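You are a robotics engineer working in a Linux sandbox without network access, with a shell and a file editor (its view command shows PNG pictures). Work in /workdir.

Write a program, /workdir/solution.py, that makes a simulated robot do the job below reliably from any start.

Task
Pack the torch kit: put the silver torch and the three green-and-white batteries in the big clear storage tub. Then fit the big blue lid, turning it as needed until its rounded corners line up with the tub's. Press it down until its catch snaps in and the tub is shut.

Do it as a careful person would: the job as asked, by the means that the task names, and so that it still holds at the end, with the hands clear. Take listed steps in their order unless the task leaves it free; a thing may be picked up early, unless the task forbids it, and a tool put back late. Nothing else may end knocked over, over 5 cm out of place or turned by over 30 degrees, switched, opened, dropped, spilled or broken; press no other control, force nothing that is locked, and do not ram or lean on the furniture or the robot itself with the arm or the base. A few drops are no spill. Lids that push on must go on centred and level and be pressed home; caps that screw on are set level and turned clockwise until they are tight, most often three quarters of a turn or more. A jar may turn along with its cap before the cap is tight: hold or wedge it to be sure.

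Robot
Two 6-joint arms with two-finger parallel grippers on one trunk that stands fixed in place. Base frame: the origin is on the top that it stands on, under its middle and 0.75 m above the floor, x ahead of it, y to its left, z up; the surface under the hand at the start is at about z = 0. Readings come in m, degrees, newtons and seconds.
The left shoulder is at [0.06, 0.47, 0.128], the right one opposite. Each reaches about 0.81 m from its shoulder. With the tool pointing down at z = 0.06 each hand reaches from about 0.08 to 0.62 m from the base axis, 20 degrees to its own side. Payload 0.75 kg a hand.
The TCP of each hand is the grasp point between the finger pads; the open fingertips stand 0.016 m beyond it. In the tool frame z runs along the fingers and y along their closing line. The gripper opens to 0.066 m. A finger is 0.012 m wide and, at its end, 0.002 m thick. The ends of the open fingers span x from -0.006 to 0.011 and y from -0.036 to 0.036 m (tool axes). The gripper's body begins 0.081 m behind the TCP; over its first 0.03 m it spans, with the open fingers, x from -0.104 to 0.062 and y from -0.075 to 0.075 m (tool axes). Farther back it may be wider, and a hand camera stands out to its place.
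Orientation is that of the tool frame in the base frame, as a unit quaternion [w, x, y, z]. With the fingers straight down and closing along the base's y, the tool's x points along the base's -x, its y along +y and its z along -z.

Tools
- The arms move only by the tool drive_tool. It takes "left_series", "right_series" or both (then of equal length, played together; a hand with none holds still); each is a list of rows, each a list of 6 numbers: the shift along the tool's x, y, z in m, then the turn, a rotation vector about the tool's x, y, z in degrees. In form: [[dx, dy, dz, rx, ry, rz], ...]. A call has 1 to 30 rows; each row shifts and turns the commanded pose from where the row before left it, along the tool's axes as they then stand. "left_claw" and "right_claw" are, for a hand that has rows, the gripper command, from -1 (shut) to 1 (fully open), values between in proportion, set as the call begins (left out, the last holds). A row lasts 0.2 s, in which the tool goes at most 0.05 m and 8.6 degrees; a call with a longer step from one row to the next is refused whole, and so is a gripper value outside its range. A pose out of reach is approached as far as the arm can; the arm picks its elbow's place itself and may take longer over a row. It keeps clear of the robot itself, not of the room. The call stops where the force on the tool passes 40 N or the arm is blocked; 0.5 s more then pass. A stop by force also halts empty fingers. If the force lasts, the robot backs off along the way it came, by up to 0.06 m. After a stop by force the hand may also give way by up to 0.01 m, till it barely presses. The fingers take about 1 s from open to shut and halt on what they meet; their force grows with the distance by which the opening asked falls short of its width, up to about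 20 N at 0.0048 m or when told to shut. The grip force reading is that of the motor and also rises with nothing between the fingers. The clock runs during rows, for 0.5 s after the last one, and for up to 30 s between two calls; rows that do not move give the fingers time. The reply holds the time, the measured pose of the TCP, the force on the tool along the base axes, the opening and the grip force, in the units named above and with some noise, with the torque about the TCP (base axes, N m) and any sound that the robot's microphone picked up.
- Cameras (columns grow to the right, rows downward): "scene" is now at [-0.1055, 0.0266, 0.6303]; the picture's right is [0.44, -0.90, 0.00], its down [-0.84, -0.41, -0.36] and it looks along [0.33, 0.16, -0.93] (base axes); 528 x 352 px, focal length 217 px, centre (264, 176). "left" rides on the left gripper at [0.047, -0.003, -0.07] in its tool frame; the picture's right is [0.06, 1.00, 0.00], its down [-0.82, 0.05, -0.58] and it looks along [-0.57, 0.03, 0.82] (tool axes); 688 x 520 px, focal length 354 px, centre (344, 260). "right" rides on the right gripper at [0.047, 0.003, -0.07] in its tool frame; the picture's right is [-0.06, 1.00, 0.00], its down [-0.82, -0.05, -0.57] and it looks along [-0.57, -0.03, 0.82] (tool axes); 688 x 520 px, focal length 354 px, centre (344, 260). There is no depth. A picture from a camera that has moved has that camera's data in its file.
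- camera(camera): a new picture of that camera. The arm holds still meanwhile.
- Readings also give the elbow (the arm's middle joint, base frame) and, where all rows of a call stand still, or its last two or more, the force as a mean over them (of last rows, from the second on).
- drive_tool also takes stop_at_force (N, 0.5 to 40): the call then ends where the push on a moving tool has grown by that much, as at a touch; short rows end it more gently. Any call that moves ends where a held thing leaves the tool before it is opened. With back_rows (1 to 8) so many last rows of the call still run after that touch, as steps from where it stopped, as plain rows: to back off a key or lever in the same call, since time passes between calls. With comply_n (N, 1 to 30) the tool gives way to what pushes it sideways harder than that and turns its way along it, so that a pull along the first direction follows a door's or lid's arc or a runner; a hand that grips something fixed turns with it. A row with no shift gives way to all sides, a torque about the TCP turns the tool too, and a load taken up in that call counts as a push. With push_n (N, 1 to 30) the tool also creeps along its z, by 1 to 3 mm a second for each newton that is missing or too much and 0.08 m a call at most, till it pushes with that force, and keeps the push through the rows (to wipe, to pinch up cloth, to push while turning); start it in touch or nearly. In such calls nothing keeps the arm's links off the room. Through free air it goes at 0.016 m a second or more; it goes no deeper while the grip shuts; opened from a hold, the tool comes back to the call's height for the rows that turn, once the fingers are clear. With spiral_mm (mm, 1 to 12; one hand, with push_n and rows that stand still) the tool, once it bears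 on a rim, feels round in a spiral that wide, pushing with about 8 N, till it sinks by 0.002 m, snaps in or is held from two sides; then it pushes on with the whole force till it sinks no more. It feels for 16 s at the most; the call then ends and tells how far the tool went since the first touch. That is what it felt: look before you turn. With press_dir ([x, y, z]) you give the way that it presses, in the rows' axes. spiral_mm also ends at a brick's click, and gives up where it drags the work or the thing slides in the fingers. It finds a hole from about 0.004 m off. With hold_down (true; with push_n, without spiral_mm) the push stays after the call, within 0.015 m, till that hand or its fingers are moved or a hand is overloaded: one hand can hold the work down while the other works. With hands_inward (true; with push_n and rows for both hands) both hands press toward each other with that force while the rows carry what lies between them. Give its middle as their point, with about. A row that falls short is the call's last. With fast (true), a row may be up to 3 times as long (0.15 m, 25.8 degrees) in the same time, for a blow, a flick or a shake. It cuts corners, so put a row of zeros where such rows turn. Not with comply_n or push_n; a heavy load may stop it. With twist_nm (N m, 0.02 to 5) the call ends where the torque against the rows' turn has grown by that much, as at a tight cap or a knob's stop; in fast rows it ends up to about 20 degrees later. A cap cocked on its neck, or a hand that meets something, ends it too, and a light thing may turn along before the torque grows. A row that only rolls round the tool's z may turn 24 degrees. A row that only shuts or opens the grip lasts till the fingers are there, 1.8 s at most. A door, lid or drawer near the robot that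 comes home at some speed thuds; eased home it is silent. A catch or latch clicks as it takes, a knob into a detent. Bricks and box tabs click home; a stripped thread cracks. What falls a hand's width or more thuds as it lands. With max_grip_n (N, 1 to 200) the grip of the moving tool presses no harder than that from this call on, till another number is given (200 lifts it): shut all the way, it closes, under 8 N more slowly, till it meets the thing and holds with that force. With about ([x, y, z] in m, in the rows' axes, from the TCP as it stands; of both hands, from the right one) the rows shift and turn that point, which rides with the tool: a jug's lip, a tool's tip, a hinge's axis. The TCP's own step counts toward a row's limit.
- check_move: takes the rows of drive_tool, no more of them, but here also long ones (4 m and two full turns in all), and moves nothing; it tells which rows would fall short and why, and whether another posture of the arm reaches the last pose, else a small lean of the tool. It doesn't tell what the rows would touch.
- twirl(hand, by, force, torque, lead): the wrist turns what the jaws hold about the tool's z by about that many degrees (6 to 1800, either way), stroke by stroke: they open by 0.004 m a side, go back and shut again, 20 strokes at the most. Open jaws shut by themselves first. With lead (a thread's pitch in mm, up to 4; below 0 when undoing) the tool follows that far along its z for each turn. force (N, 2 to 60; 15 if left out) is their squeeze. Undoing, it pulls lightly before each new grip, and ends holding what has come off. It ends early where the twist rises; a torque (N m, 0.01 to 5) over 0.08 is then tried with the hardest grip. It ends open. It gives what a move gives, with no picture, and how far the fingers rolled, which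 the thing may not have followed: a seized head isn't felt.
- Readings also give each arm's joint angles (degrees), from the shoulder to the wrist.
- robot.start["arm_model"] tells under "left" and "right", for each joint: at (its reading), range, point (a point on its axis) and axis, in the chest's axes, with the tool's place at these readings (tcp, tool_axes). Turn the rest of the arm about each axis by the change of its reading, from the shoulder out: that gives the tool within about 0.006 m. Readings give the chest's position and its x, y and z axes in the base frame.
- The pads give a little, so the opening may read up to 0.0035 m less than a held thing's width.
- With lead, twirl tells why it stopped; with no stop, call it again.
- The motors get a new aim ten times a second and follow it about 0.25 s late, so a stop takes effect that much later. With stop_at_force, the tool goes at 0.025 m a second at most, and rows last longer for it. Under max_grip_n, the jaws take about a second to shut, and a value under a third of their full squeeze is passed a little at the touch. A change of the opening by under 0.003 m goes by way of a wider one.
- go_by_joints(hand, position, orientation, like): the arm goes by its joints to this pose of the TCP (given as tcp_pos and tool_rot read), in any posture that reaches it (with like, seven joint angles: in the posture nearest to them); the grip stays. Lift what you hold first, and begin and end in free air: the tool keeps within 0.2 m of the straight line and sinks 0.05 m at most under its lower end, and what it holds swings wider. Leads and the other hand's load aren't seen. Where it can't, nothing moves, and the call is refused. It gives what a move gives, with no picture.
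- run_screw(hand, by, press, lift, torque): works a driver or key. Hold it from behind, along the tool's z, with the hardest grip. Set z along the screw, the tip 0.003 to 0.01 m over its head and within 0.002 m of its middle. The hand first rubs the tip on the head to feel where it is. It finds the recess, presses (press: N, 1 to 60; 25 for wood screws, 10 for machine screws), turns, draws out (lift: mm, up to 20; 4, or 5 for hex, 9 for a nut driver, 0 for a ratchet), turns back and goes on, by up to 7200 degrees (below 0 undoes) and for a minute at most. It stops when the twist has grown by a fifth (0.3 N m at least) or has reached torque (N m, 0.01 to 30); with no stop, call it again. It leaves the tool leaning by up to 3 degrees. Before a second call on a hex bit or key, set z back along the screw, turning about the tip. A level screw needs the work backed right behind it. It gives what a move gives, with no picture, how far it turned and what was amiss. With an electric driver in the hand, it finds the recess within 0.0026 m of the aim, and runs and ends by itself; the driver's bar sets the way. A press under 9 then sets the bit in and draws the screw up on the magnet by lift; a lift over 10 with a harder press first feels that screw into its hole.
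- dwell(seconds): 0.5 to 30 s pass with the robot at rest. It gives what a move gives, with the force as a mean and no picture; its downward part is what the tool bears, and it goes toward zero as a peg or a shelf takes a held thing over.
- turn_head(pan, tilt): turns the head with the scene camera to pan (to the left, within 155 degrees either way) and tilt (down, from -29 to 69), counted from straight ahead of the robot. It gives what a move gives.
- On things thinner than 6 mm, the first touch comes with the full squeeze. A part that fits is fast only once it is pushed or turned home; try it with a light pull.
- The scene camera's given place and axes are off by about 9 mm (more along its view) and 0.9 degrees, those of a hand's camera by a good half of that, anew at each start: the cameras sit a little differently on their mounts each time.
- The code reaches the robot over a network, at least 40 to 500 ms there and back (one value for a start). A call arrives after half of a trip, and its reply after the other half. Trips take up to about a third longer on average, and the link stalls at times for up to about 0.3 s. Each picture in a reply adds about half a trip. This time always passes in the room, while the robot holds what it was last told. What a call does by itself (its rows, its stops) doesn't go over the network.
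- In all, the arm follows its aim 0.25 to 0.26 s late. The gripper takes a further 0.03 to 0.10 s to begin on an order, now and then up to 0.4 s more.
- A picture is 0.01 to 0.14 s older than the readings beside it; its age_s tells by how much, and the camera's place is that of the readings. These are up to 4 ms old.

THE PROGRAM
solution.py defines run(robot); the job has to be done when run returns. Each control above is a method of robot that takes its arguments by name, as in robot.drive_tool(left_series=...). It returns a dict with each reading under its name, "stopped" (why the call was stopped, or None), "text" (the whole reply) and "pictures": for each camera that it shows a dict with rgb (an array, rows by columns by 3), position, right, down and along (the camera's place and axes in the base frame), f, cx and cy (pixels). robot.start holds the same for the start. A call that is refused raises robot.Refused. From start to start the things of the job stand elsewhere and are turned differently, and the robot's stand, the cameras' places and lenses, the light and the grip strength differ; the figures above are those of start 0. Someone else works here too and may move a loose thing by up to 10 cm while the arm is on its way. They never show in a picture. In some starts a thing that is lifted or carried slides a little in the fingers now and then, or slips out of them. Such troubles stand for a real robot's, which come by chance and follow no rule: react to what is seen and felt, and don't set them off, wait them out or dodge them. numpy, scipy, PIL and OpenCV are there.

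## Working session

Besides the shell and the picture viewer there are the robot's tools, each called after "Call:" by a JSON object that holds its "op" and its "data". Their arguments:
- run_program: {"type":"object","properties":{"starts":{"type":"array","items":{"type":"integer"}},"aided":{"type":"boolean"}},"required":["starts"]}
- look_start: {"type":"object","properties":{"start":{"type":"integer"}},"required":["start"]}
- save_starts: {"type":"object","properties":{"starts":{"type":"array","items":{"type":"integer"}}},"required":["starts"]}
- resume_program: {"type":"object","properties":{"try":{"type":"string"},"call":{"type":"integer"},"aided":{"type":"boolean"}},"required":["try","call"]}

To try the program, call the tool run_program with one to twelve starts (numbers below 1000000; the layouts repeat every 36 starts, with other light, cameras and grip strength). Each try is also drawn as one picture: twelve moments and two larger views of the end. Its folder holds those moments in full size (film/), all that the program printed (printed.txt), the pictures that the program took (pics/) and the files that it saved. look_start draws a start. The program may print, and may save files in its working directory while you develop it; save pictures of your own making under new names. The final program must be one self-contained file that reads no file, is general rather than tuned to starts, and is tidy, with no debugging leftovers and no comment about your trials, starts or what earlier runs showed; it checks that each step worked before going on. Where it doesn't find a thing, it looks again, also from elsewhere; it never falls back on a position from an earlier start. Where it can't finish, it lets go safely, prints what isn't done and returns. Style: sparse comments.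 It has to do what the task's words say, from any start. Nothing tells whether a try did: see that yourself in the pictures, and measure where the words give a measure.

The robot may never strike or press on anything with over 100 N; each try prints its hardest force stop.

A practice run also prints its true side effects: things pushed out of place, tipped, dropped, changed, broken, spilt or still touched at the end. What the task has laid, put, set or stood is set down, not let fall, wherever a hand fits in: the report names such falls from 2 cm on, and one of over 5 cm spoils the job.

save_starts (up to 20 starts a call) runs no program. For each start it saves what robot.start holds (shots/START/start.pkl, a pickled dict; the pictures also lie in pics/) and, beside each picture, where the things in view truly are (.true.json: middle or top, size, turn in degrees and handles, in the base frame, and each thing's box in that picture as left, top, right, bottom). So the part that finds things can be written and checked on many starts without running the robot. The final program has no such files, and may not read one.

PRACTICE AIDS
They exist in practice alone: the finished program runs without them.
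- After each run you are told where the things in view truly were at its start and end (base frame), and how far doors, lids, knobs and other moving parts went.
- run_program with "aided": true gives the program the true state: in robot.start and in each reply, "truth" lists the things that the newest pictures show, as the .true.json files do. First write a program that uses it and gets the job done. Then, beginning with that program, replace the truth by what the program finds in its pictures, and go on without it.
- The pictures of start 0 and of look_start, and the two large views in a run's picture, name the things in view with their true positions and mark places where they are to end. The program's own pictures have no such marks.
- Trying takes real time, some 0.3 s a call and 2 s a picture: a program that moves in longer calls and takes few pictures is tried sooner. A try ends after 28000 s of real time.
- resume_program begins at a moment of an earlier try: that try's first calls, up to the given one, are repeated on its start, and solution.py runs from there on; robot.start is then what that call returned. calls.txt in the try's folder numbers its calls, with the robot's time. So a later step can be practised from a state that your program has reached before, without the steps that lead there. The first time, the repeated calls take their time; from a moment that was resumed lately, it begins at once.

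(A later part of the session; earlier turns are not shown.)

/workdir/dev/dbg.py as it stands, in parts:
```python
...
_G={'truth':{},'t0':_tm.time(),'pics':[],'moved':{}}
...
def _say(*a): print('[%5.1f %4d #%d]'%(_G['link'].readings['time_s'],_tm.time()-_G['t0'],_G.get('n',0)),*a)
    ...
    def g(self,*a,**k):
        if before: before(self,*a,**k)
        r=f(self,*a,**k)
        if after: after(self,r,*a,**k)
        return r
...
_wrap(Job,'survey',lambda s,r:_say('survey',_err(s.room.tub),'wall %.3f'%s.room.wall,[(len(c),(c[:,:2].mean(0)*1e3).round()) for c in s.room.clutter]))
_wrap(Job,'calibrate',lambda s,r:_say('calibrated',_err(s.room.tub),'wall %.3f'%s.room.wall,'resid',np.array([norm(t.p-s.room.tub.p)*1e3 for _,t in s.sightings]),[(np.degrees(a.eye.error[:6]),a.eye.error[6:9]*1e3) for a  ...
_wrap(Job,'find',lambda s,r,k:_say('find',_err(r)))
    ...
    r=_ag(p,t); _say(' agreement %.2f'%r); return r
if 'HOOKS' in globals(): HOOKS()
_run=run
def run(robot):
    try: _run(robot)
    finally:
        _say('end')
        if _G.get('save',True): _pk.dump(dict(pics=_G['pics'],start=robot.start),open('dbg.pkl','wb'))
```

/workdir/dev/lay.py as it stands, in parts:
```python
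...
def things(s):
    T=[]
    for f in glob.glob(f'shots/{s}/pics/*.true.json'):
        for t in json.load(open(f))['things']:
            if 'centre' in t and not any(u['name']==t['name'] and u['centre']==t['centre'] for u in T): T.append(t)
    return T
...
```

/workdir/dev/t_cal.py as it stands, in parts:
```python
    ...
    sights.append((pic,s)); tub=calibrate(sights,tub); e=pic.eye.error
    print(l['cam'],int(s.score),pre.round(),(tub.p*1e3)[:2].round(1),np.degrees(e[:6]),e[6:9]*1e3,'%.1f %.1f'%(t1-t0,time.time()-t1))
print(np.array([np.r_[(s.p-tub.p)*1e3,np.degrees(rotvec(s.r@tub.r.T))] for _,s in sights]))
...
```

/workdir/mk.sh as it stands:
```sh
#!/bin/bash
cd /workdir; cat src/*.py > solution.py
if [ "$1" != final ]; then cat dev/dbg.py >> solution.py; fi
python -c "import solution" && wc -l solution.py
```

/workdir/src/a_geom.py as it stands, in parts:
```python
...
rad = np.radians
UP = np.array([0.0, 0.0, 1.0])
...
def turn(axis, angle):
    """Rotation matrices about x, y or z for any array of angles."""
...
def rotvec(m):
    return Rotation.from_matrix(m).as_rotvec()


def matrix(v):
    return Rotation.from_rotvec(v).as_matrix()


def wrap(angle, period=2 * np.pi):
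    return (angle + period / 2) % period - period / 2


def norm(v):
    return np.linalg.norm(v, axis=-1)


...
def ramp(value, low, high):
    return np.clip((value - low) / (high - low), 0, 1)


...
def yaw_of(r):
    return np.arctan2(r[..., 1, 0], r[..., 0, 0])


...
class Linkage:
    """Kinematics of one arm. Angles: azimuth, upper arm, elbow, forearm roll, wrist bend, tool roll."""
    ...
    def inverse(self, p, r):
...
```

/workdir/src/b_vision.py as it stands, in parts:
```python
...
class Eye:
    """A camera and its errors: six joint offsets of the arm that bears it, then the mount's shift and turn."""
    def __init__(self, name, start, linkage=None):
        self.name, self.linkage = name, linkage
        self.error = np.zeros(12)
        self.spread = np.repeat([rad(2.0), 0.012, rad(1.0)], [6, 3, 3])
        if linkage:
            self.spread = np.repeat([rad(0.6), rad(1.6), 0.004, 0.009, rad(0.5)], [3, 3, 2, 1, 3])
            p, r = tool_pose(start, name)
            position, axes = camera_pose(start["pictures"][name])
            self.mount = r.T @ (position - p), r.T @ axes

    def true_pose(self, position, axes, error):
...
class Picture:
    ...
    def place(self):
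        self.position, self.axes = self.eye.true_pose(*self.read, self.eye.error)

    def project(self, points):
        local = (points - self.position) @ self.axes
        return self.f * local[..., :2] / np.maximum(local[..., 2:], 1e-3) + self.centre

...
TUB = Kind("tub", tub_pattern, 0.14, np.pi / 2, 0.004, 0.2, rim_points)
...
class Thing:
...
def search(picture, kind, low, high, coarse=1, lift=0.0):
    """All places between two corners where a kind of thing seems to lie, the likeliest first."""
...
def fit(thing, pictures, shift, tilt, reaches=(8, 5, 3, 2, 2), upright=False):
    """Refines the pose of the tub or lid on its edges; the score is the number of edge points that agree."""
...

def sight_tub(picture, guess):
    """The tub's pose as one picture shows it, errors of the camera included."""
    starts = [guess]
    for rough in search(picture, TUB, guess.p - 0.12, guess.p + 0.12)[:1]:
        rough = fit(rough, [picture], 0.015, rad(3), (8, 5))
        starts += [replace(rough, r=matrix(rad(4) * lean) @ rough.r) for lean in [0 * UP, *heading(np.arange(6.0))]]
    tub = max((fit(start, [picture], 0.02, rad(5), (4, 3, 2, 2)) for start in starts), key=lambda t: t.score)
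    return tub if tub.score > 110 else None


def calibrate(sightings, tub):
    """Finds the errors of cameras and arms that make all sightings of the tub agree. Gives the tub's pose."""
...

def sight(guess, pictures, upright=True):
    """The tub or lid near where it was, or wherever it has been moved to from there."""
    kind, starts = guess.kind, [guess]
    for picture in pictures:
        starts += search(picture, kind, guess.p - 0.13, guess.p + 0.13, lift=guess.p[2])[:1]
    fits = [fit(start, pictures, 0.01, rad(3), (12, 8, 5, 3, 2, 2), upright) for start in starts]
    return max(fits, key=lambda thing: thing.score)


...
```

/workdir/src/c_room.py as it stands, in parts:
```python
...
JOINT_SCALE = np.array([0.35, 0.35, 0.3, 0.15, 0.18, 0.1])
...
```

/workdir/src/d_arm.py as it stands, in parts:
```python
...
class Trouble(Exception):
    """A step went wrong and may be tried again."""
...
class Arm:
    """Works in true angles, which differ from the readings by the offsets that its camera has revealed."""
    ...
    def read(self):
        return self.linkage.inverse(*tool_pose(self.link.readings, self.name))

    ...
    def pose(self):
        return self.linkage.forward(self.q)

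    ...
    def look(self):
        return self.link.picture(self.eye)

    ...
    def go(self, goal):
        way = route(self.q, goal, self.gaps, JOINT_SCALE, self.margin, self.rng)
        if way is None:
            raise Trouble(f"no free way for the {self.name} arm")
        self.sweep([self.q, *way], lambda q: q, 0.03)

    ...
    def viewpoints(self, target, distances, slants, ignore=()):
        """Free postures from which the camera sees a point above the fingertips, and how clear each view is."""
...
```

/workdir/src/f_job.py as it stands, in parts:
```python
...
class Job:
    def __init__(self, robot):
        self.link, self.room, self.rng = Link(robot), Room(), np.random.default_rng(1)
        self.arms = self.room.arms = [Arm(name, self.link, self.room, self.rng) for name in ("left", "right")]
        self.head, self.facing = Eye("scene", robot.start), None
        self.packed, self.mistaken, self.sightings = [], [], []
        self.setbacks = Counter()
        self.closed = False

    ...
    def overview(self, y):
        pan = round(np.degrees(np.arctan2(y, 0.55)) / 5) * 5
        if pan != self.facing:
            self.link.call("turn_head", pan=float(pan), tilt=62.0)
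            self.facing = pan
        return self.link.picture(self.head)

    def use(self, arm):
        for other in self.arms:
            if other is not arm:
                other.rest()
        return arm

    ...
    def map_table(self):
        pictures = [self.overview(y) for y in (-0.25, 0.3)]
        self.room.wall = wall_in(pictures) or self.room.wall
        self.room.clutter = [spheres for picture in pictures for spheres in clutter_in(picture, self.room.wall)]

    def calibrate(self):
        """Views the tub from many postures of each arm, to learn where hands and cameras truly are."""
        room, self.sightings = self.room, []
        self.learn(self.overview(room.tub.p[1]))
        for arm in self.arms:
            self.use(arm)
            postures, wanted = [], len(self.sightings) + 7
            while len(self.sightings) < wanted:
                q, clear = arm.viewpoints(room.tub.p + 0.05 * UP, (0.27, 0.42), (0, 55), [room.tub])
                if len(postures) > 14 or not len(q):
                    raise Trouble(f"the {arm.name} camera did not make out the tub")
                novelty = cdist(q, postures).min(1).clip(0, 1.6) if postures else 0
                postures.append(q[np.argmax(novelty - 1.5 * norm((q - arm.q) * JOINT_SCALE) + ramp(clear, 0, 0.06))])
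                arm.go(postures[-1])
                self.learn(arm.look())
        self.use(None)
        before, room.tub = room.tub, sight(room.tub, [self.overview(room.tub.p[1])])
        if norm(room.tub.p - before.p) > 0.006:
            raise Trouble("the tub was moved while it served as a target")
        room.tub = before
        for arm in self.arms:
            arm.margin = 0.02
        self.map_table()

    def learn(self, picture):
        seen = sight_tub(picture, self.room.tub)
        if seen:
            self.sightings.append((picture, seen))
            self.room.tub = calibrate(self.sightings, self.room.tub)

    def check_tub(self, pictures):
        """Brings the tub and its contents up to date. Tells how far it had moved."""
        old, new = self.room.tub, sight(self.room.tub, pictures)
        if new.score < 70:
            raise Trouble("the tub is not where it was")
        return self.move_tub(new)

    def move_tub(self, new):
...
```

View /workdir/dev/m.png

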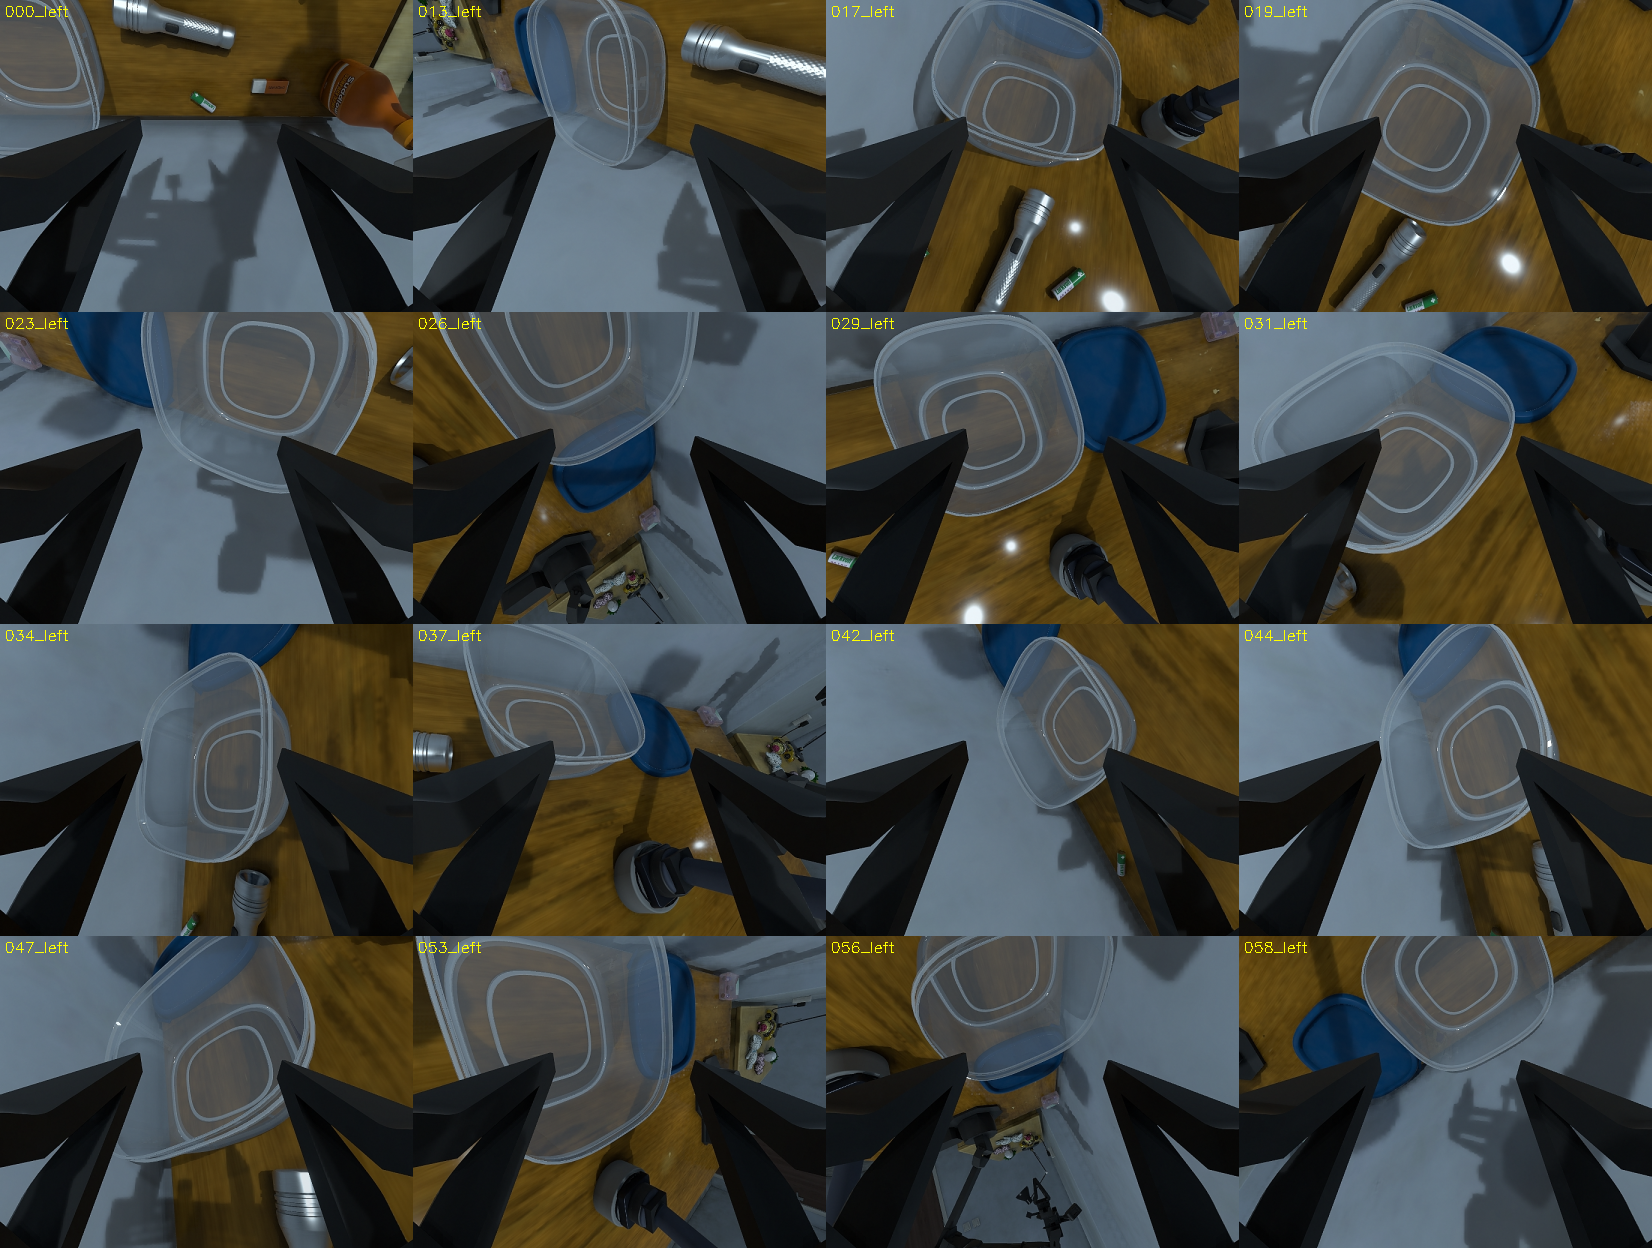

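```bash
cd /workdir; cat > dev/rep.py <<'E'
import pickle,sys,time,glob
exec(''.join(open(f).read() for f in sorted(glob.glob('src/[a-f]_*.py'))))
np.set_printoptions(precision=1, suppress=True, linewidth=220)
def load(run):
    D=pickle.load(open(glob.glob(f'runs/{run}*/dbg.pkl')[0],'rb')); S=D['start']
    K={h:Linkage(S['arm_model'][h],np.array(S['chest position'])) for h in ('left','right')}
    E={h:Eye(h,S,K.get(h)) for h in ('left','right','scene')}
    return D['pics'],E,S
def truth(P,name): return [t for t in P['truth'] if t['name']==name]
E
cat > dev/t1.py <<'E'
exec(open('dev/rep.py').read())
Ps,E,S=load('017')
tub=Thing(TUB,np.array([.29,.069,0]),np.eye(3))
for P in Ps[3:]:
    e=E[P['cam']]; used=P['errors'][P['cam']]; e.error=used; pic=Picture(e,P['data']); px=pic.project(tub.p+0.05*UP)
    e.error=0*used; pic.place(); s=sight_tub(pic,tub)
    print(P['n'],P['cam'],'err',np.degrees(used[:6]),used[6:9]*1e3,np.degrees(used[9:]),'px',px.round(),pic.project(tub.p+0.05*UP).round(),s and (s.score,(s.p-tub.p)*1e3,np.degrees(rotvec(s.r))))
E
python dev/t1.py
```

```text
10 scene err [0. 0. 0. 0. 0. 0.] [0. 0. 0.] [0. 0. 0.] px [255. 157.] [255. 157.] (174.0, array([  9.1,  -1.8, -16.6]), array([-0.3, -0.3,  0.1]))
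12 left err [0. 0. 0. 0. 0. 0.] [0. 0. 0.] [0. 0. 0.] px [335. 126.] [335. 126.] (116.0, array([  7., -40.,  17.]), array([4.5, 1.1, 6.1]))
14 left err [ 0.   0.4  0.7 -1.2 -0.1  3.8] [19.5 -1.9 16.9] [-0.  -0.5 -0.1] px [317. 180.] [334. 178.] (186.0, array([  1.9, -24.3,  17.8]), array([-0.2,  2.9,  2.3]))
16 left err [ 0.   1.1  0.7 -0.2 -0.6  4.4] [12.8 -7.9 12. ] [ 0.1 -1.1 -0.3] px [302. 200.] [304. 196.] (292.0, array([-17.7,  -6. ,  -3.6]), array([-2. ,  5. ,  2.3]))
19 left err [ 0.   1.1  0.7 -0.2 -0.6  4.4] [12.8 -7.9 12. ] [ 0.1 -1.1 -0.3] px [386. 154.] [399. 144.] (222.0, array([-12.2,   4.6, -13. ]), array([-0.6,  4.6,  2.5]))
21 left err [ 0.   1.1  0.7 -0.2 -0.6  4.4] [12.8 -7.9 12. ] [ 0.1 -1.1 -0.3] px [299.  77.] [303.  63.] None
23 left err [ 0.   1.1  0.7 -0.2 -0.6  4.4] [12.8 -7.9 12. ] [ 0.1 -1.1 -0.3] px [273. 169.] [274. 164.] (297.0, array([-18.3,   3.9, -15.5]), array([-1. ,  5.3,  2.1]))
25 left err [ 0.   1.1  0.7 -0.2 -0.6  4.4] [12.8 -7.9 12. ] [ 0.1 -1.1 -0.3] px [281. 198.] [288. 205.] None
27 left err [ 0.   1.1  0.7 -0.2 -0.6  4.4] [12.8 -7.9 12. ] [ 0.1 -1.1 -0.3] px [332. 207.] [347. 206.] None
29 left err [ 0.   1.1  0.7 -0.2 -0.6  4.4] [12.8 -7.9 12. ] [ 0.1 -1.1 -0.3] px [282. 149.] [278. 147.] None
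32 left err [ 0.   1.1  0.7 -0.2 -0.6  4.4] [12.8 -7.9 12. ] [ 0.1 -1.1 -0.3] px [360. 176.] [368. 171.] None
34 left err [ 0.   1.1  0.7 -0.2 -0.6  4.4] [12.8 -7.9 12. ] [ 0.1 -1.1 -0.3] px [347. 195.] [361. 196.] None
36 left err [ 0.   1.1  0.7 -0.2 -0.6  4.4] [12.8 -7.9 12. ] [ 0.1 -1.1 -0.3] px [339. 192.] [357. 199.] (209.0, array([10.1, -6.4,  2.5]), array([-3.7,  3.3,  2.8]))
40 left err [ 0.   1.1  0.7 -0.2 -0.6  4.4] [12.8 -7.9 12. ] [ 0.1 -1.1 -0.3] px [266. 156.] [262. 145.] (198.0, array([-7.8, -5.2, -3.4]), array([ 1.9,  4.8, 93.1]))
42 left err [ 0.   1.1  0.7 -0.2 -0.6  4.4] [12.8 -7.9 12. ] [ 0.1 -1.1 -0.3] px [312. 104.] [314.  87.] (263.0, array([-11.4, -11.2,   0.6]), array([ 2.2,  5. , 91.9]))
44 left err [ 0.   1.1  0.7 -0.2 -0.6  4.4] [12.8 -7.9 12. ] [ 0.1 -1.1 -0.3] px [366. 102.] [369.  96.] (294.0, array([-18. ,   2.1,  -6.4]), array([-0.7,  4.3,  0.5]))
```

```bash
cd /workdir; cat > dev/t1.py <<'E'
exec(open('dev/rep.py').read())
Ps,E,S=load('017')
tub=Thing(TUB,np.array([.288,.068,0]),np.eye(3)); sights=[]
for P in Ps[3:]:
    e=E[P['cam']]; pic=Picture(e,P['data']); 
    c=search(pic,replace(TUB,least_score=0.05),tub.p-.12,tub.p+.12)
    s=sight_tub(pic,tub)
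    print(P['n'],P['cam'],'slant %d'%np.degrees(np.arccos((pic.position-tub.p)[2]/norm(pic.position-tub.p))),[(round(t.score,2),(t.p*1e3).round()[:2]) for t in c[:2]],s and (s.score,(s.p-tub.p)*1e3,np.degrees(rotvec(s.r))))
    if s: sights.append((pic,s)); tub=calibrate(sights,tub); print('     tub',tub.p*1e3,np.degrees(e.error[:6]),e.error[6:9]*1e3)
E
python dev/t1.py
```

```text
10 scene slant 30 [(0.39, array([288.,  64.])), (0.1, array([308., 148.]))] (174.0, array([ 11.3,  -0.8, -16.7]), array([-0.2, -0.1,  0.1]))
     tub [302.8  68.9   0. ] [0. 0. 0. 0. 0. 0.] [ -0.   -5.4 -10.7]
12 left slant 46 [(0.24, array([299.,  13.])), (0.09, array([283.,  85.]))] (133.0, array([ -5.5, -40.3,  17.8]), array([4.1, 2.4, 7. ]))
     tub [299.5  15.2   0. ] [-0.   0.4  0.7 -2.3  0.3  5. ] [32.3 -1.8 18.3]
14 left slant 41 [(0.25, array([259.,  -9.])), (0.1, array([183., -21.]))] (180.0, array([-33. ,  -2. ,  18.5]), array([ 1. , -0.3,  1.1]))
     tub [301.8  -5.2   0. ] [-0.   1.2  1.1 -2.5 -1.5  5.5] [10.2 -9.7 31.5]
16 left slant 23 [(0.12, array([258.,  67.])), (0.09, array([ 310., -105.]))] None
19 left slant 38 [(0.09, array([210.,  91.])), (0.07, array([366.,  87.]))] None
21 left slant 33 [(0.08, array([318., -33.])), (0.07, array([ 258., -121.]))] None
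23 left slant 22 [(0.1, array([242.,  75.])), (0.09, array([250., -29.]))] None
25 left slant 42 [(0.07, array([302.,  -9.])), (0.06, array([ 250., -113.]))] None
27 left slant 49 [(0.09, array([278., 103.])), (0.05, array([422., 115.]))] None
29 left slant 49 [(0.1, array([298.,  91.])), (0.08, array([278.,  23.]))] None
32 left slant 46 [(0.1, array([262.,  83.])), (0.07, array([182.,  87.]))] None
34 left slant 46 [(0.09, array([286.,  59.])), (0.07, array([370.,  71.]))] None
36 left slant 51 [(0.1, array([278.,  55.])), (0.07, array([374.,  51.]))] None
40 left slant 40 [(0.11, array([318.,  87.])), (0.09, array([ 234., -125.]))] None
42 left slant 46 [(0.12, array([266.,  31.])), (0.09, array([ 270., -101.]))] None
44 left slant 22 [(0.11, array([242.,  87.])), (0.09, array([258., -77.]))] None
```

```bash
cd /workdir; cat > dev/t1.py <<'E'
exec(open('dev/rep.py').read())
Ps,E,S=load('017')
tub0=tub=Thing(TUB,np.array([.288,.068,0]),np.eye(3)); sights=[]
for P in Ps[3:]:
    pic=Picture(E[P['cam']],P['data']); s=sight_tub(pic,tub)
    if s: sights.append((pic,s))
import copy
base=[(p,copy.copy(s)) for p,s in sights]
tub=calibrate(sights[:1]+sights[2:],tub); e=E['left']
print(tub.p*1e3,np.degrees(e.error[:6]),e.error[6:9]*1e3,np.degrees(e.error[9:]),E['scene'].error[6:9]*1e3,np.degrees(E['scene'].error[9:]))
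for p,s in sights: print(s.score,(s.p-tub.p)*1e3,np.degrees(rotvec(s.r@tub.r.T)))
sights=[]
for P in Ps[3:]:
    pic=Picture(E[P['cam']],P['data']); s=sight_tub(pic,tub)
    print(P['n'],s and (s.score,(s.p-tub.p)*1e3,np.degrees(rotvec(s.r@tub.r.T))))
    if s: sights.append((pic,s))
tub=calibrate(sights,tub)
print(tub.p*1e3,np.degrees(e.error[:6]),e.error[6:9]*1e3,np.degrees(e.error[9:]),E['scene'].error[6:9]*1e3,np.degrees(E['scene'].error[9:]))
for p,s in sights: print(s.score,(s.p-tub.p)*1e3,np.degrees(rotvec(s.r@tub.r.T)),np.degrees(E['left'].linkage.inverse(*( lambda a:(a[0]-a[1]@e.mount[1].T@e.mount[0],a[1]@e.mount[1].T))(p.read))).round())
E
python dev/t1.py
```

```text
[304.8  71.6   0. ] [-0.3  0.6 -0.9  3.6 -1.1  1.7] [-1.9 -1.1 -4.6] [-0.2  0.   0.2] [-1.2 -6.4 -9.6] [ 0.5 -0.2  0. ]
174.0 [ 0.7  0.1 -1.8] [ 0.  -0.6 -0.2]
130.0 [ -7.5 -43.1  17.9] [4.  2.5 6.6]
181.0 [  0.2 -10.9  -0.4] [6.4 0.  0.5]
293.0 [-0.1  0.5  0.1] [-0.2  0.5  0.2]
224.0 [-0.5 -0.4  0.3] [ 0.4 -0.9  0.5]
304.0 [-0.2 -0.2  0.5] [-0.4  0.8 -0.4]
193.0 [ 1.1 -0.1 -2.7] [-0.6 -0.4 -0.2]
198.0 [-0.8  0.7 -0.7] [-0.4 -0.4 90.4]
263.0 [0.4 1.2 0.5] [0.2 0.  0.2]
293.0 [-0.2  0.3  0.3] [-0.4  0.3 -0.3]
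10 (174.0, array([ 0.7,  0.2, -1.8]), array([ 0. , -0.7, -0.2]))
12 (312.0, array([ 0.2,  0.9, -0.3]), array([ 0.1,  0.1, -0.3]))
14 (318.0, array([ 0.2,  0.7, -0.5]), array([-0.2,  0. ,  0.4]))
16 (293.0, array([-0.1,  0.5,  0.1]), array([-0.3,  0.5,  0.2]))
19 (224.0, array([-0.4, -0.4,  0.3]), array([ 0.4, -0.8,  0.5]))
21 (155.0, array([-1.2,  0.2,  1.1]), array([-0.5, -0.1,  0.4]))
23 (297.0, array([-0.2, -0.2,  0.5]), array([-0.4,  0.8, -0.4]))
25 (193.0, array([-1.6, -0.9, -0.8]), array([ 0.2, -0.4,  0.4]))
27 (268.0, array([-1.2, -0.3,  0.7]), array([-0.2,  0.2, -0.1]))
29 (244.0, array([-0.2, -1.8,  0.7]), array([-0. , -0.1, -0.3]))
32 (319.0, array([ 0.2, -0.1,  0.2]), array([-0.1,  0.2, -0.3]))
34 (222.0, array([1.3, 1.7, 0. ]), array([ 0.1, -0.1,  0.6]))
36 (208.0, array([ 1. , -0.2, -2.4]), array([-0.3, -0.3, -0.1]))
40 (197.0, array([-0.8,  0.7, -0.7]), array([ 0. , -0.5,  0.4]))
42 (264.0, array([0.4, 1.2, 0.5]), array([0.2, 0. , 0.2]))
44 (293.0, array([-0.2,  0.3,  0.2]), array([-0.4,  0.3, -0.3]))
[305.2  73.1   0. ] [-0.1  0.5 -0.8  3.6 -1.   1.6] [-1.7 -2.2 -5.1] [-0.3  0.   0.2] [-1.6 -7.  -9.2] [ 0.5 -0.3 -0. ]
174.0 [ 0.8  0.1 -1.9] [ 0.1 -0.7 -0.4] [-121.   47.    0.   93.  134.  129.]
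312.0 [-0.2 -0.2 -0.1] [ 0.   0.  -0.3] [ -4. -17. 117. -50.  84.  10.]
318.0 [ 0.1 -0.1 -0. ] [-0.1  0.1  0.3] [ -9. -11. 119. -66.  70. -96.]
293.0 [-0.1  0.2  0.3] [-0.1  0.6  0.1] [ -49.   -4.   98.  -23.   51. -162.]
224.0 [-0.6 -0.5 -0.2] [ 0.4 -0.9  0.5] [-65.  -6.  98.  -2.  56. -68.]
155.0 [-0.8  0.6  0.7] [-0.5  0.   0.3] [-77.   3.  90.  23.  65.  22.]
297.0 [0.1 0.  0.5] [-0.3  1.  -0.5] [-74.  -3.  91.  20.  59. 116.]
193.0 [-0.8 -0.7 -0.5] [ 0.3 -0.3  0.4] [-88. -11. 131.  85.  35.  76.]
268.0 [-0.6 -0.3  0.8] [-0.1  0.2 -0. ] [-96. -12. 126.  70.  42. 142.]
244.0 [ 1.  -1.3  0.6] [ 0.1  0.1 -0.4] [-121.  -13.  127.   72.   77.   35.]
319.0 [ 0.7 -0.  -0.3] [-0.1  0.1 -0.2] [ -89.  -33.  118.   24.   52. -135.]
222.0 [ 1.1  1.4 -0.2] [ 0.2 -0.1  0.6] [-61. -24. 132. -25.  18. -96.]
208.0 [ 0.7 -0.9 -1.9] [-0.3 -0.3 -0.1] [-32. -13. 140. -96.  44. -20.]
197.0 [-0.5  0.5 -0.8] [ 0.1 -0.3  0.2] [-49. -12. 123. -40.  22. 158.]
264.0 [ 0.1  0.9 -0.1] [ 0.1  0.1 -0. ] [-43. -21. 111. -18.  55.  64.]
293.0 [-0.3  0.2  0.2] [-0.5  0.3 -0.5] [-64.  22.  39.  -0. 111. -24.]
```

```bash
cd /workdir; cat > dev/t1.py <<'E'
exec(open('dev/rep.py').read())
Ps,E,S=load('017')
tub=Thing(TUB,np.array([.298,.068,0]),np.eye(3))
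rng=np.random.default_rng(0)
def v2(picture,guess,n=10,rounds=2):
    starts=[guess]+search(picture,replace(TUB,least_score=0.08),guess.p-0.12,guess.p+0.12)[:2]
    best=max((fit(s,[picture],0.02,rad(5),(10,7,5,3,2)) for s in starts),key=lambda t:t.score)
    base=[s for s in starts[1:2]]
    for k in range(n*rounds):
        s=best if k%2 or not base else base[0]
        c=s.p+0.05*UP; m=matrix(rng.normal(0,rad(3.5),3))
        t=fit(Thing(TUB,c+rng.normal(0,0.005,3)+m@(s.p-c),m@s.r),[picture],0.02,rad(5),(7,5,3,2))
        if t.score>best.score: best=t
    return fit(best,[picture],0.02,rad(5),(3,2,2))
for P in Ps[3:]:
    pic=Picture(E[P['cam']],P['data']); t0=time.time(); a=sight_tub(pic,tub); t1=time.time(); b=v2(pic,tub); t2=time.time(); c=v2(pic,tub,5)
    print(P['n'],a and a.score,b.score,c.score,'%.1f %.1f'%(t1-t0,t2-t1))
E
python dev/t1.py
```

```text
10 174.0 172.0 173.0 0.4 1.3
12 131.0 144.0 137.0 0.6 1.6
14 181.0 310.0 311.0 0.4 1.2
16 295.0 287.0 290.0 0.4 1.2
19 223.0 221.0 217.0 0.5 1.5
21 None 152.0 154.0 0.1 1.2
23 297.0 295.0 296.0 0.4 1.1
25 None 189.0 93.0 0.1 1.2
27 None 265.0 75.0 0.2 1.0
29 None 41.0 41.0 0.2 1.3
32 None 171.0 319.0 0.2 1.4
34 None 228.0 230.0 0.2 1.6
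36 207.0 205.0 206.0 0.5 1.2
40 197.0 198.0 197.0 0.5 1.1
42 264.0 263.0 263.0 0.5 1.2
44 294.0 292.0 292.0 0.4 1.0
```

```bash
cd /workdir; python - <<'E'
s=open('/workdir/src/b_vision.py').read()
i=s.index("def sight_tub"); j=s.index("def sight(guess")
s=s[:i]+'''def sight_tub(picture, guess, rng):
    """The tub's pose as one picture shows it, errors of the camera included. Its rings are easily mixed up."""
    starts = [guess] + search(picture, replace(TUB, least_score=0.08), guess.p - 0.12, guess.p + 0.12)[:2]
    best = max((fit(start, [picture], 0.02, rad(5), (10, 7, 5, 3, 2)) for start in starts), key=lambda t: t.score)
    for k in range(18):
        start, lean = best if k % 2 else starts[:2][-1], matrix(rng.normal(0, rad(3.5), 3))
        start = Thing(TUB, start.p + 0.05 * (UP - lean @ UP) + rng.normal(0, 0.005, 3), lean @ start.r)
        best = max(best, fit(start, [picture], 0.02, rad(5), (7, 5, 3, 2)), key=lambda t: t.score)
    return fit(best, [picture], 0.02, rad(5), (3, 2, 2))


def calibrate(sightings, tub):
    """Finds the errors of cameras and arms that make all sightings of the tub agree. Gives the tub's pose."""
    eyes = list(dict.fromkeys(picture.eye for picture in sightings))
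    spread = np.concatenate([eye.spread for eye in eyes] + [np.ones(3)])
    noise = np.diag(np.repeat([0.0012, rad(0.3)], 3) ** 2)
    local = {picture: ((seen.p - picture.position) @ picture.axes, picture.axes.T @ seen.r)
             for picture, seen in sightings.items()}
    whiten = {picture: np.linalg.inv(np.linalg.cholesky(4 * np.linalg.inv(seen.information + np.eye(6)) + noise))
              for picture, seen in sightings.items() if seen.score > 0.42 * picture.f}

    def misses(scaled):
        x = scaled * spread
        out = [scaled[:-3]]
        for picture, weights in whiten.items():
            k = 12 * eyes.index(picture.eye)
            position, axes = picture.eye.true_pose(*picture.read, x[k:k + 12])
            p, r = position + axes @ local[picture][0], axes @ local[picture][1]
            miss = weights @ [*p - [x[-3], x[-2], 0], -r[1, 2], r[0, 2], wrap(yaw_of(r) - x[-1], TUB.period)]
            out.append(miss / (1 + miss @ miss / 9) ** 0.3)
        return np.concatenate(out)

    first = np.concatenate([eye.error for eye in eyes] + [tub.p[:2], [yaw_of(tub.r)]])
    x = optimize.least_squares(misses, first / spread, x_scale="jac", ftol=1e-5).x * spread
    for k, eye in enumerate(eyes):
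        eye.error = x[12 * k:12 * k + 12]
    for picture, seen in sightings.items():
        picture.place()
        seen.p, seen.r = picture.position + picture.axes @ local[picture][0], picture.axes @ local[picture][1]
    return Thing(TUB, np.array([x[-3], x[-2], 0.0]), turn("z", x[-1]))


'''+s[j:]
s=s.replace("[rad(0.6), rad(1.6), 0.004, 0.009, rad(0.5)]","[rad(0.7), rad(2.0), 0.004, 0.008, rad(0.5)]")
open('/workdir/src/b_vision.py','w').write(s)
s=open('/workdir/src/f_job.py').read()
i=s.index("    def calibrate(self):"); j=s.index("    def check_tub")
s=s[:i]+'''    def calibrate(self):
        """Views the tub from many postures of each arm, to learn where hands and cameras truly are."""
        room, self.sightings = self.room, {}
        self.learn(self.overview(room.tub.p[1]))
        for arm in self.arms:
            self.use(arm)
            postures = []
            for slant in np.minimum(np.arange(20, 140, 8), 52):
                q, clear = arm.viewpoints(room.tub.p + 0.05 * UP, (0.27, 0.42), (0, slant), [room.tub])
                if len(q):
                    novelty = cdist(q, postures).min(1).clip(0, 1.6) if postures else 0
                    travel = norm((q - arm.q) * JOINT_SCALE)
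                    postures.append(q[np.argmax(novelty - 1.5 * travel + ramp(clear, 0, 0.06))])
                    arm.go(postures[-1])
                    if self.learn(arm.look()) >= 7:
                        break
            else:
                raise Trouble(f"the views of the {arm.name} camera do not agree")
        self.use(None)
        if norm(sight(room.tub, [self.overview(room.tub.p[1])]).p - room.tub.p) > 0.006:
            raise Trouble("the tub was moved while it served as a target")
        for arm in self.arms:
            arm.margin = 0.02
        self.map_table()

    def learn(self, picture):
        """Adds a view of the tub to the calibration. Tells how many views of that camera agree with it."""
        self.sightings[picture] = sight_tub(picture, self.room.tub, self.rng)
        tub = calibrate(self.sightings, self.room.tub)
        own = [view for view in self.sightings if view.eye is picture.eye]
        for view in own:
            self.sightings[view] = max(self.sightings[view], fit(tub, [view], 0.02, rad(5)), key=lambda t: t.score)
        self.move_tub(calibrate(self.sightings, tub))
        return sum(self.sightings[view].score > 0.42 * view.f and norm(self.sightings[view].p - self.room.tub.p) < 0.004
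                   for view in own)

'''+s[j:]
s=s.replace("self.packed, self.mistaken, self.sightings = [], [], []","self.packed, self.mistaken, self.sightings = [], [], {}")
open('/workdir/src/f_job.py','w').write(s)
E
sed -i 's/for _,t in s.sightings\]/for t in s.sightings.values()]/' dev/dbg.py
cat > dev/t1.py <<'E'
exec(open('dev/rep.py').read())
Ps,E,S=load('017')
class R: start=S
J=Job(R); E={'scene':J.head,'left':J.arms[0].eye}
for order in ([0,1,2,3,4,5,6,7,8],[0,3,6,15,5,4,1,2,8,9]):
  J.room.tub=Thing(TUB,np.array([.288,.068,0]),np.eye(3)); J.sightings={}
  for e in E.values(): e.error=e.error*0
  for k in order:
    P=Ps[3+k]; e=E[P['cam']]; t0=time.time(); n=J.learn(Picture(e,P['data']))
    print(P['n'],n,J.room.tub.p*1e3,np.degrees(e.error[:6]),e.error[6:9]*1e3,[(int(s.score),round(norm(s.p-J.room.tub.p)*1e3)) for s in J.sightings.values()],'%.1f'%(time.time()-t0))
E
python dev/t1.py
```

```text
10 1 [303.   68.7   0. ] [0. 0. 0. 0. 0. 0.] [ -0.   -5.7 -10.6] [(174, 2)] 1.3
12 1 [305.1  71.5   0. ] [-0.1 -0.3 -0.3  3.3 -1.   1.4] [-0.8  0.2 -2. ] [(174, 2), (311, 0)] 1.8
14 2 [300.8  73.7   0. ] [-0.  -0.2 -0.3  3.7 -0.7  1.5] [-1.3 -1.7 -4.7] [(174, 2), (311, 0), (310, 0)] 1.9
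16 3 [303.9  74.4   0. ] [-0.1  0.2 -0.5  3.6 -1.1  1.8] [-0.5 -0.9 -5.6] [(174, 2), (311, 1), (310, 1), (289, 1)] 2.1
19 4 [304.1  74.3   0. ] [-0.1  0.3 -0.4  3.5 -1.2  1.8] [-0.9 -0.8 -5.9] [(174, 2), (311, 0), (310, 0), (289, 1), (220, 0)] 1.4
21 5 [304.1  74.3   0. ] [-0.1  0.4 -0.5  3.5 -1.2  1.8] [-0.8 -1.  -6. ] [(174, 2), (311, 1), (310, 1), (289, 0), (220, 1), (153, 1)] 1.6
23 6 [304.6  74.1   0. ] [-0.1  0.5 -0.6  3.6 -1.2  1.9] [-0.6 -0.3 -5.4] [(174, 2), (311, 1), (310, 1), (289, 0), (221, 1), (157, 1), (296, 1)] 2.0
25 7 [304.5  73.2   0. ] [-0.1  0.4 -0.7  3.6 -1.1  1.7] [-1.  -1.3 -4.7] [(174, 2), (311, 1), (310, 1), (289, 0), (221, 1), (157, 1), (296, 1), (188, 1)] 3.4
27 8 [304.6  73.5   0. ] [-0.1  0.4 -0.7  3.6 -1.1  1.8] [-0.9 -1.2 -5. ] [(174, 2), (311, 1), (310, 1), (289, 0), (221, 1), (157, 1), (296, 1), (188, 1), (268, 0)] 3.0
10 1 [303.   68.4   0. ] [0. 0. 0. 0. 0. 0.] [ -0.   -5.6 -10.5] [(174, 2)] 1.3
16 1 [301.8  76.    0. ] [-0.1 -0.2 -0.3  3.4 -0.7  2.3] [ 0.3 -0.5 -3.7] [(174, 2), (290, 0)] 1.9
23 2 [304.2  78.2   0. ] [-0.1 -0.1 -0.4  3.7 -0.8  2.1] [-1.2  1.8 -3.3] [(174, 2), (290, 1), (296, 1)] 1.9
44 3 [307.1  75.4   0. ] [-0.1  0.3 -0.5  3.8 -1.1  2.3] [-1.7 -0.6 -4. ] [(174, 2), (290, 1), (296, 1), (293, 1)] 2.0
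21 4 [306.2  75.6   0. ] [-0.1  0.2 -0.4  3.7 -1.2  2.2] [-1.1 -0.9 -4.5] [(174, 2), (290, 1), (296, 1), (293, 0), (153, 1)] 2.6
19 5 [305.9  75.2   0. ] [-0.1  0.3 -0.4  3.7 -1.2  2. ] [-1.1 -0.4 -4.8] [(174, 2), (290, 1), (296, 1), (293, 1), (155, 1), (223, 1)] 2.6
12 6 [305.2  74.    0. ] [-0.1  0.5 -0.6  3.5 -1.2  2.2] [-0.9  0.1 -5.1] [(174, 2), (290, 0), (296, 0), (293, 1), (155, 1), (223, 1), (310, 1)] 2.2
14 7 [305.   73.9   0. ] [-0.1  0.6 -0.7  3.6 -1.1  2. ] [-1.1 -0.7 -5.3] [(174, 2), (290, 0), (296, 1), (293, 0), (155, 1), (223, 1), (310, 1), (311, 1)] 2.6
27 8 [305.   73.8   0. ] [-0.1  0.5 -0.7  3.6 -1.1  2. ] [-1.1 -0.7 -5.1] [(174, 2), (290, 0), (296, 0), (293, 0), (155, 1), (223, 1), (311, 1), (311, 1), (267, 0)] 3.1
29 9 [305.2  73.2   0. ] [-0.1  0.5 -0.7  3.6 -1.1  1.9] [-1.2 -0.9 -4.8] [(174, 2), (290, 1), (296, 0), (293, 0), (155, 1), (223, 1), (311, 0), (311, 1), (268, 0), (245, 1)] 2.5
```

```bash
cd /workdir; cat > dev/t2.py <<'E'
exec(open('dev/off.py').read().split("if __name__")[0])
rng=np.random.default_rng(0); R=[]
for s in STARTS+[36,37,73,84,109,1009]:
    S=pickle.load(open(f'shots/{s}/start.pkl','rb')); T=things(s)
    pic=Picture(Eye('scene',S),S['pictures']['scene'])
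    tt=[t for t in T if 'storage' in t['name']][0]; g=Thing(TUB,np.array([*tt['centre'][:2],0]),turn('z',rad(tt['yaw'])))
    t=sight_tub(pic,g,rng); d=t.p-g.p; v=g.p-pic.position; v/=norm(v)
    u=fit(g,[pic],0.02,0.1,upright=True)
    R.append([d@v*1e3,*(d*1e3),*((u.p-g.p)[:2]*1e3),t.score,u.score,pic.f])
R=np.array(R); print(R.mean(0),R.std(0)); print(R[:,0].round()); print(R[:,6].min(),R[:,7].min())
E
python dev/t2.py
```

```text
[  7.352   1.724  -1.497  -7.764  -2.935  -0.898 191.286 164.857 229.857] [ 9.787  8.731  9.327  9.122  9.417  9.799 14.61  37.7   20.788]
[  1.   1.  19.  19.  10.  -9.  -9.  -9.  -1.   2.  22.  22.   5.   7.  20.  12.  -7.   8. -17.  10.  -4.  16.  10.   2.   2.  14.   7.   4.  13.  23.  -0.  15.   6.  18.  21.  -1.  15.   3.   3.
   9.  19.   8.]
162.0 89.0
```

```bash
cd /workdir; ./mk.sh
```

```text
1289 solution.py
```

Call:
{"op": "run_program", "data": {"starts": [2], "aided": true}}

```text
start 2: the program ran to its end; ended at 172 s after 45 calls; force stops 0; side effects: none; picture: runs/018_start2/film.png
truly, at the start (base frame, m): torch middle [0.25, 0.295, 0.022], turned -103.0 degrees; clear storage tub middle [0.29, 0.069, 0.054], turned -90.0 degrees; battery middle [0.167, 0.317, 0.007], turned -136.0 degrees; battery middle [0.37, 0.333, 0.007], turned -126.0 degrees; battery middle [0.196, 0.455, 0.007], turned -127.0 degrees; surface spray bottle trigger middle [0.294, 0.57, 0.18], turned to -0.0 degrees (shut 0.0, open 20.0); eraser middle [0.34, 0.449, 0.006], turned -90.0 degrees; surface spray bottle middle [0.325, 0.57, 0.112], turned 0.0 degrees; pink battery box lid middle [0.37, -0.609, 0.028], turned to -0.0 degrees (shut 0.0, open 110.0); battery middle [0.345, -0.588, 0.011], turned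 -90.0 degrees; battery middle [0.396, -0.598, 0.011], turned -89.0 degrees; pink battery box middle [0.37, -0.609, 0.011], turned -90.0 degrees; battery middle [0.369, -0.635, 0.011], turned -93.0 degrees; blue tub lid middle [0.29, -0.221, 0.007], turned -90.0 degrees
truly, at the end (base frame, m): torch middle [0.25, 0.295, 0.022], turned -103.0 degrees; clear storage tub middle [0.29, 0.069, 0.054], turned -90.0 degrees; battery middle [0.167, 0.317, 0.007], turned -136.0 degrees; battery middle [0.37, 0.333, 0.007], turned -126.0 degrees; battery middle [0.196, 0.455, 0.007], turned -127.0 degrees; surface spray bottle trigger middle [0.294, 0.57, 0.18], turned to -0.0 degrees (shut 0.0, open 20.0); surface spray bottle middle [0.325, 0.57, 0.112], turned 0.0 degrees; eraser middle [0.34, 0.449, 0.006], turned -90.0 degrees; battery middle [0.345, -0.588, 0.011], turned -90.0 degrees; pink battery box lid middle [0.37, -0.609, 0.028], turned to -0.0 degrees (shut 0.0, open 110.0); pink battery box middle [0.37, -0.609, 0.011], turned -90.0 degrees; battery middle [0.396, -0.598, 0.011], turned -89.0 degrees; battery middle [0.369, -0.635, 0.011], turned -93.0 degrees; gift box lid middle [0.26, 0.77, 0.087], turned -84.0 degrees; blue tub lid middle [0.29, -0.221, 0.007], turned -90.0 degrees; gift box middle [0.26, 0.77, 0.039], turned -84.0 degrees
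truly, parts that move: surface spray bottle trigger turns from 0 (shut) to 20 (open) degrees: -0 at the start, -0 to -0 on the way, -0 at the end; pink battery box lid turns from 0 (shut) to 110 (open) degrees: -0 at the start, -0 to -0 on the way, -0 at the end
[  6.9    9 #4] find tub at [288.  68.  -0.] err [-1.7 -0.7 -0. ] yaw 0.8 sc 147.00
[ 12.2   16 #8] survey tub at [288.  68.  -0.] err [-1.7 -0.7 -0. ] yaw 0.8 sc 147.00 wall 0.425 [(4, array([313., 551.])), (11, array([335., 438.])), (3, array([359., 567.])), (4, array([315., 560.])), (12, array([339., 437.]))]
Not done: the right arm fell short
[171.6  231 #45] end
```

```bash
cd /workdir; python - <<'E'
s=open('dev/dbg.py').read()
s=s.replace("if 'HOOKS' in","""_G['plays']=[]
_play=Arm.play
def _p(self,aims,opening=None,**o):
    rec=dict(n=_G.get('n',0)+1,arm=self.name,aims=np.array(aims),before=self.read,aim=self.aim,o=o,opening=opening,err=self.eye.error.copy()); _G['plays'].append(rec)
    try: return _play(self,aims,opening,**o)
    finally: rec.update(after=self.read,F=self.link.readings[self.name+'_ft_force'],w=self.width,t=self.link.readings['time_s'],stopped=self.link.readings['stopped'])
Arm.play=_p
_drive=Arm.drive
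def _d(self,path,**o):
    try: return _drive(self,path,**o)
    except Trouble as t:
        r=_G['plays'][-1]; _say('drive trouble',t,'aim',np.degrees(r['aims'][-1]),'read',np.degrees(r['after']),'rows',len(r['aims'])-1,'pos',self.pose[0]*1e3); raise
Arm.drive=_d
if 'HOOKS' in""").replace("dict(pics=_G['pics'],","dict(pics=_G['pics'],plays=_G['plays'],")
open('dev/dbg.py','w').write(s)
E
./mk.sh; tail -8 runs/018_start2/calls.txt; ls runs/018_start2/film
```

```text
1302 solution.py
38 132.7 s camera
39 143.1 s drive_tool
40 145.3 s drive_tool
41 145.7 s camera
42 153.6 s drive_tool
43 154.1 s camera
44 164.7 s drive_tool
45 171.6 s drive_tool
00_0s.png
01_7s.png
02_13s.png
03_22s.png
04_39s.png
05_56s.png
06_74s.png
07_94s.png
08_115s.png
09_133s.png
10_154s.png
11_172s.png
```

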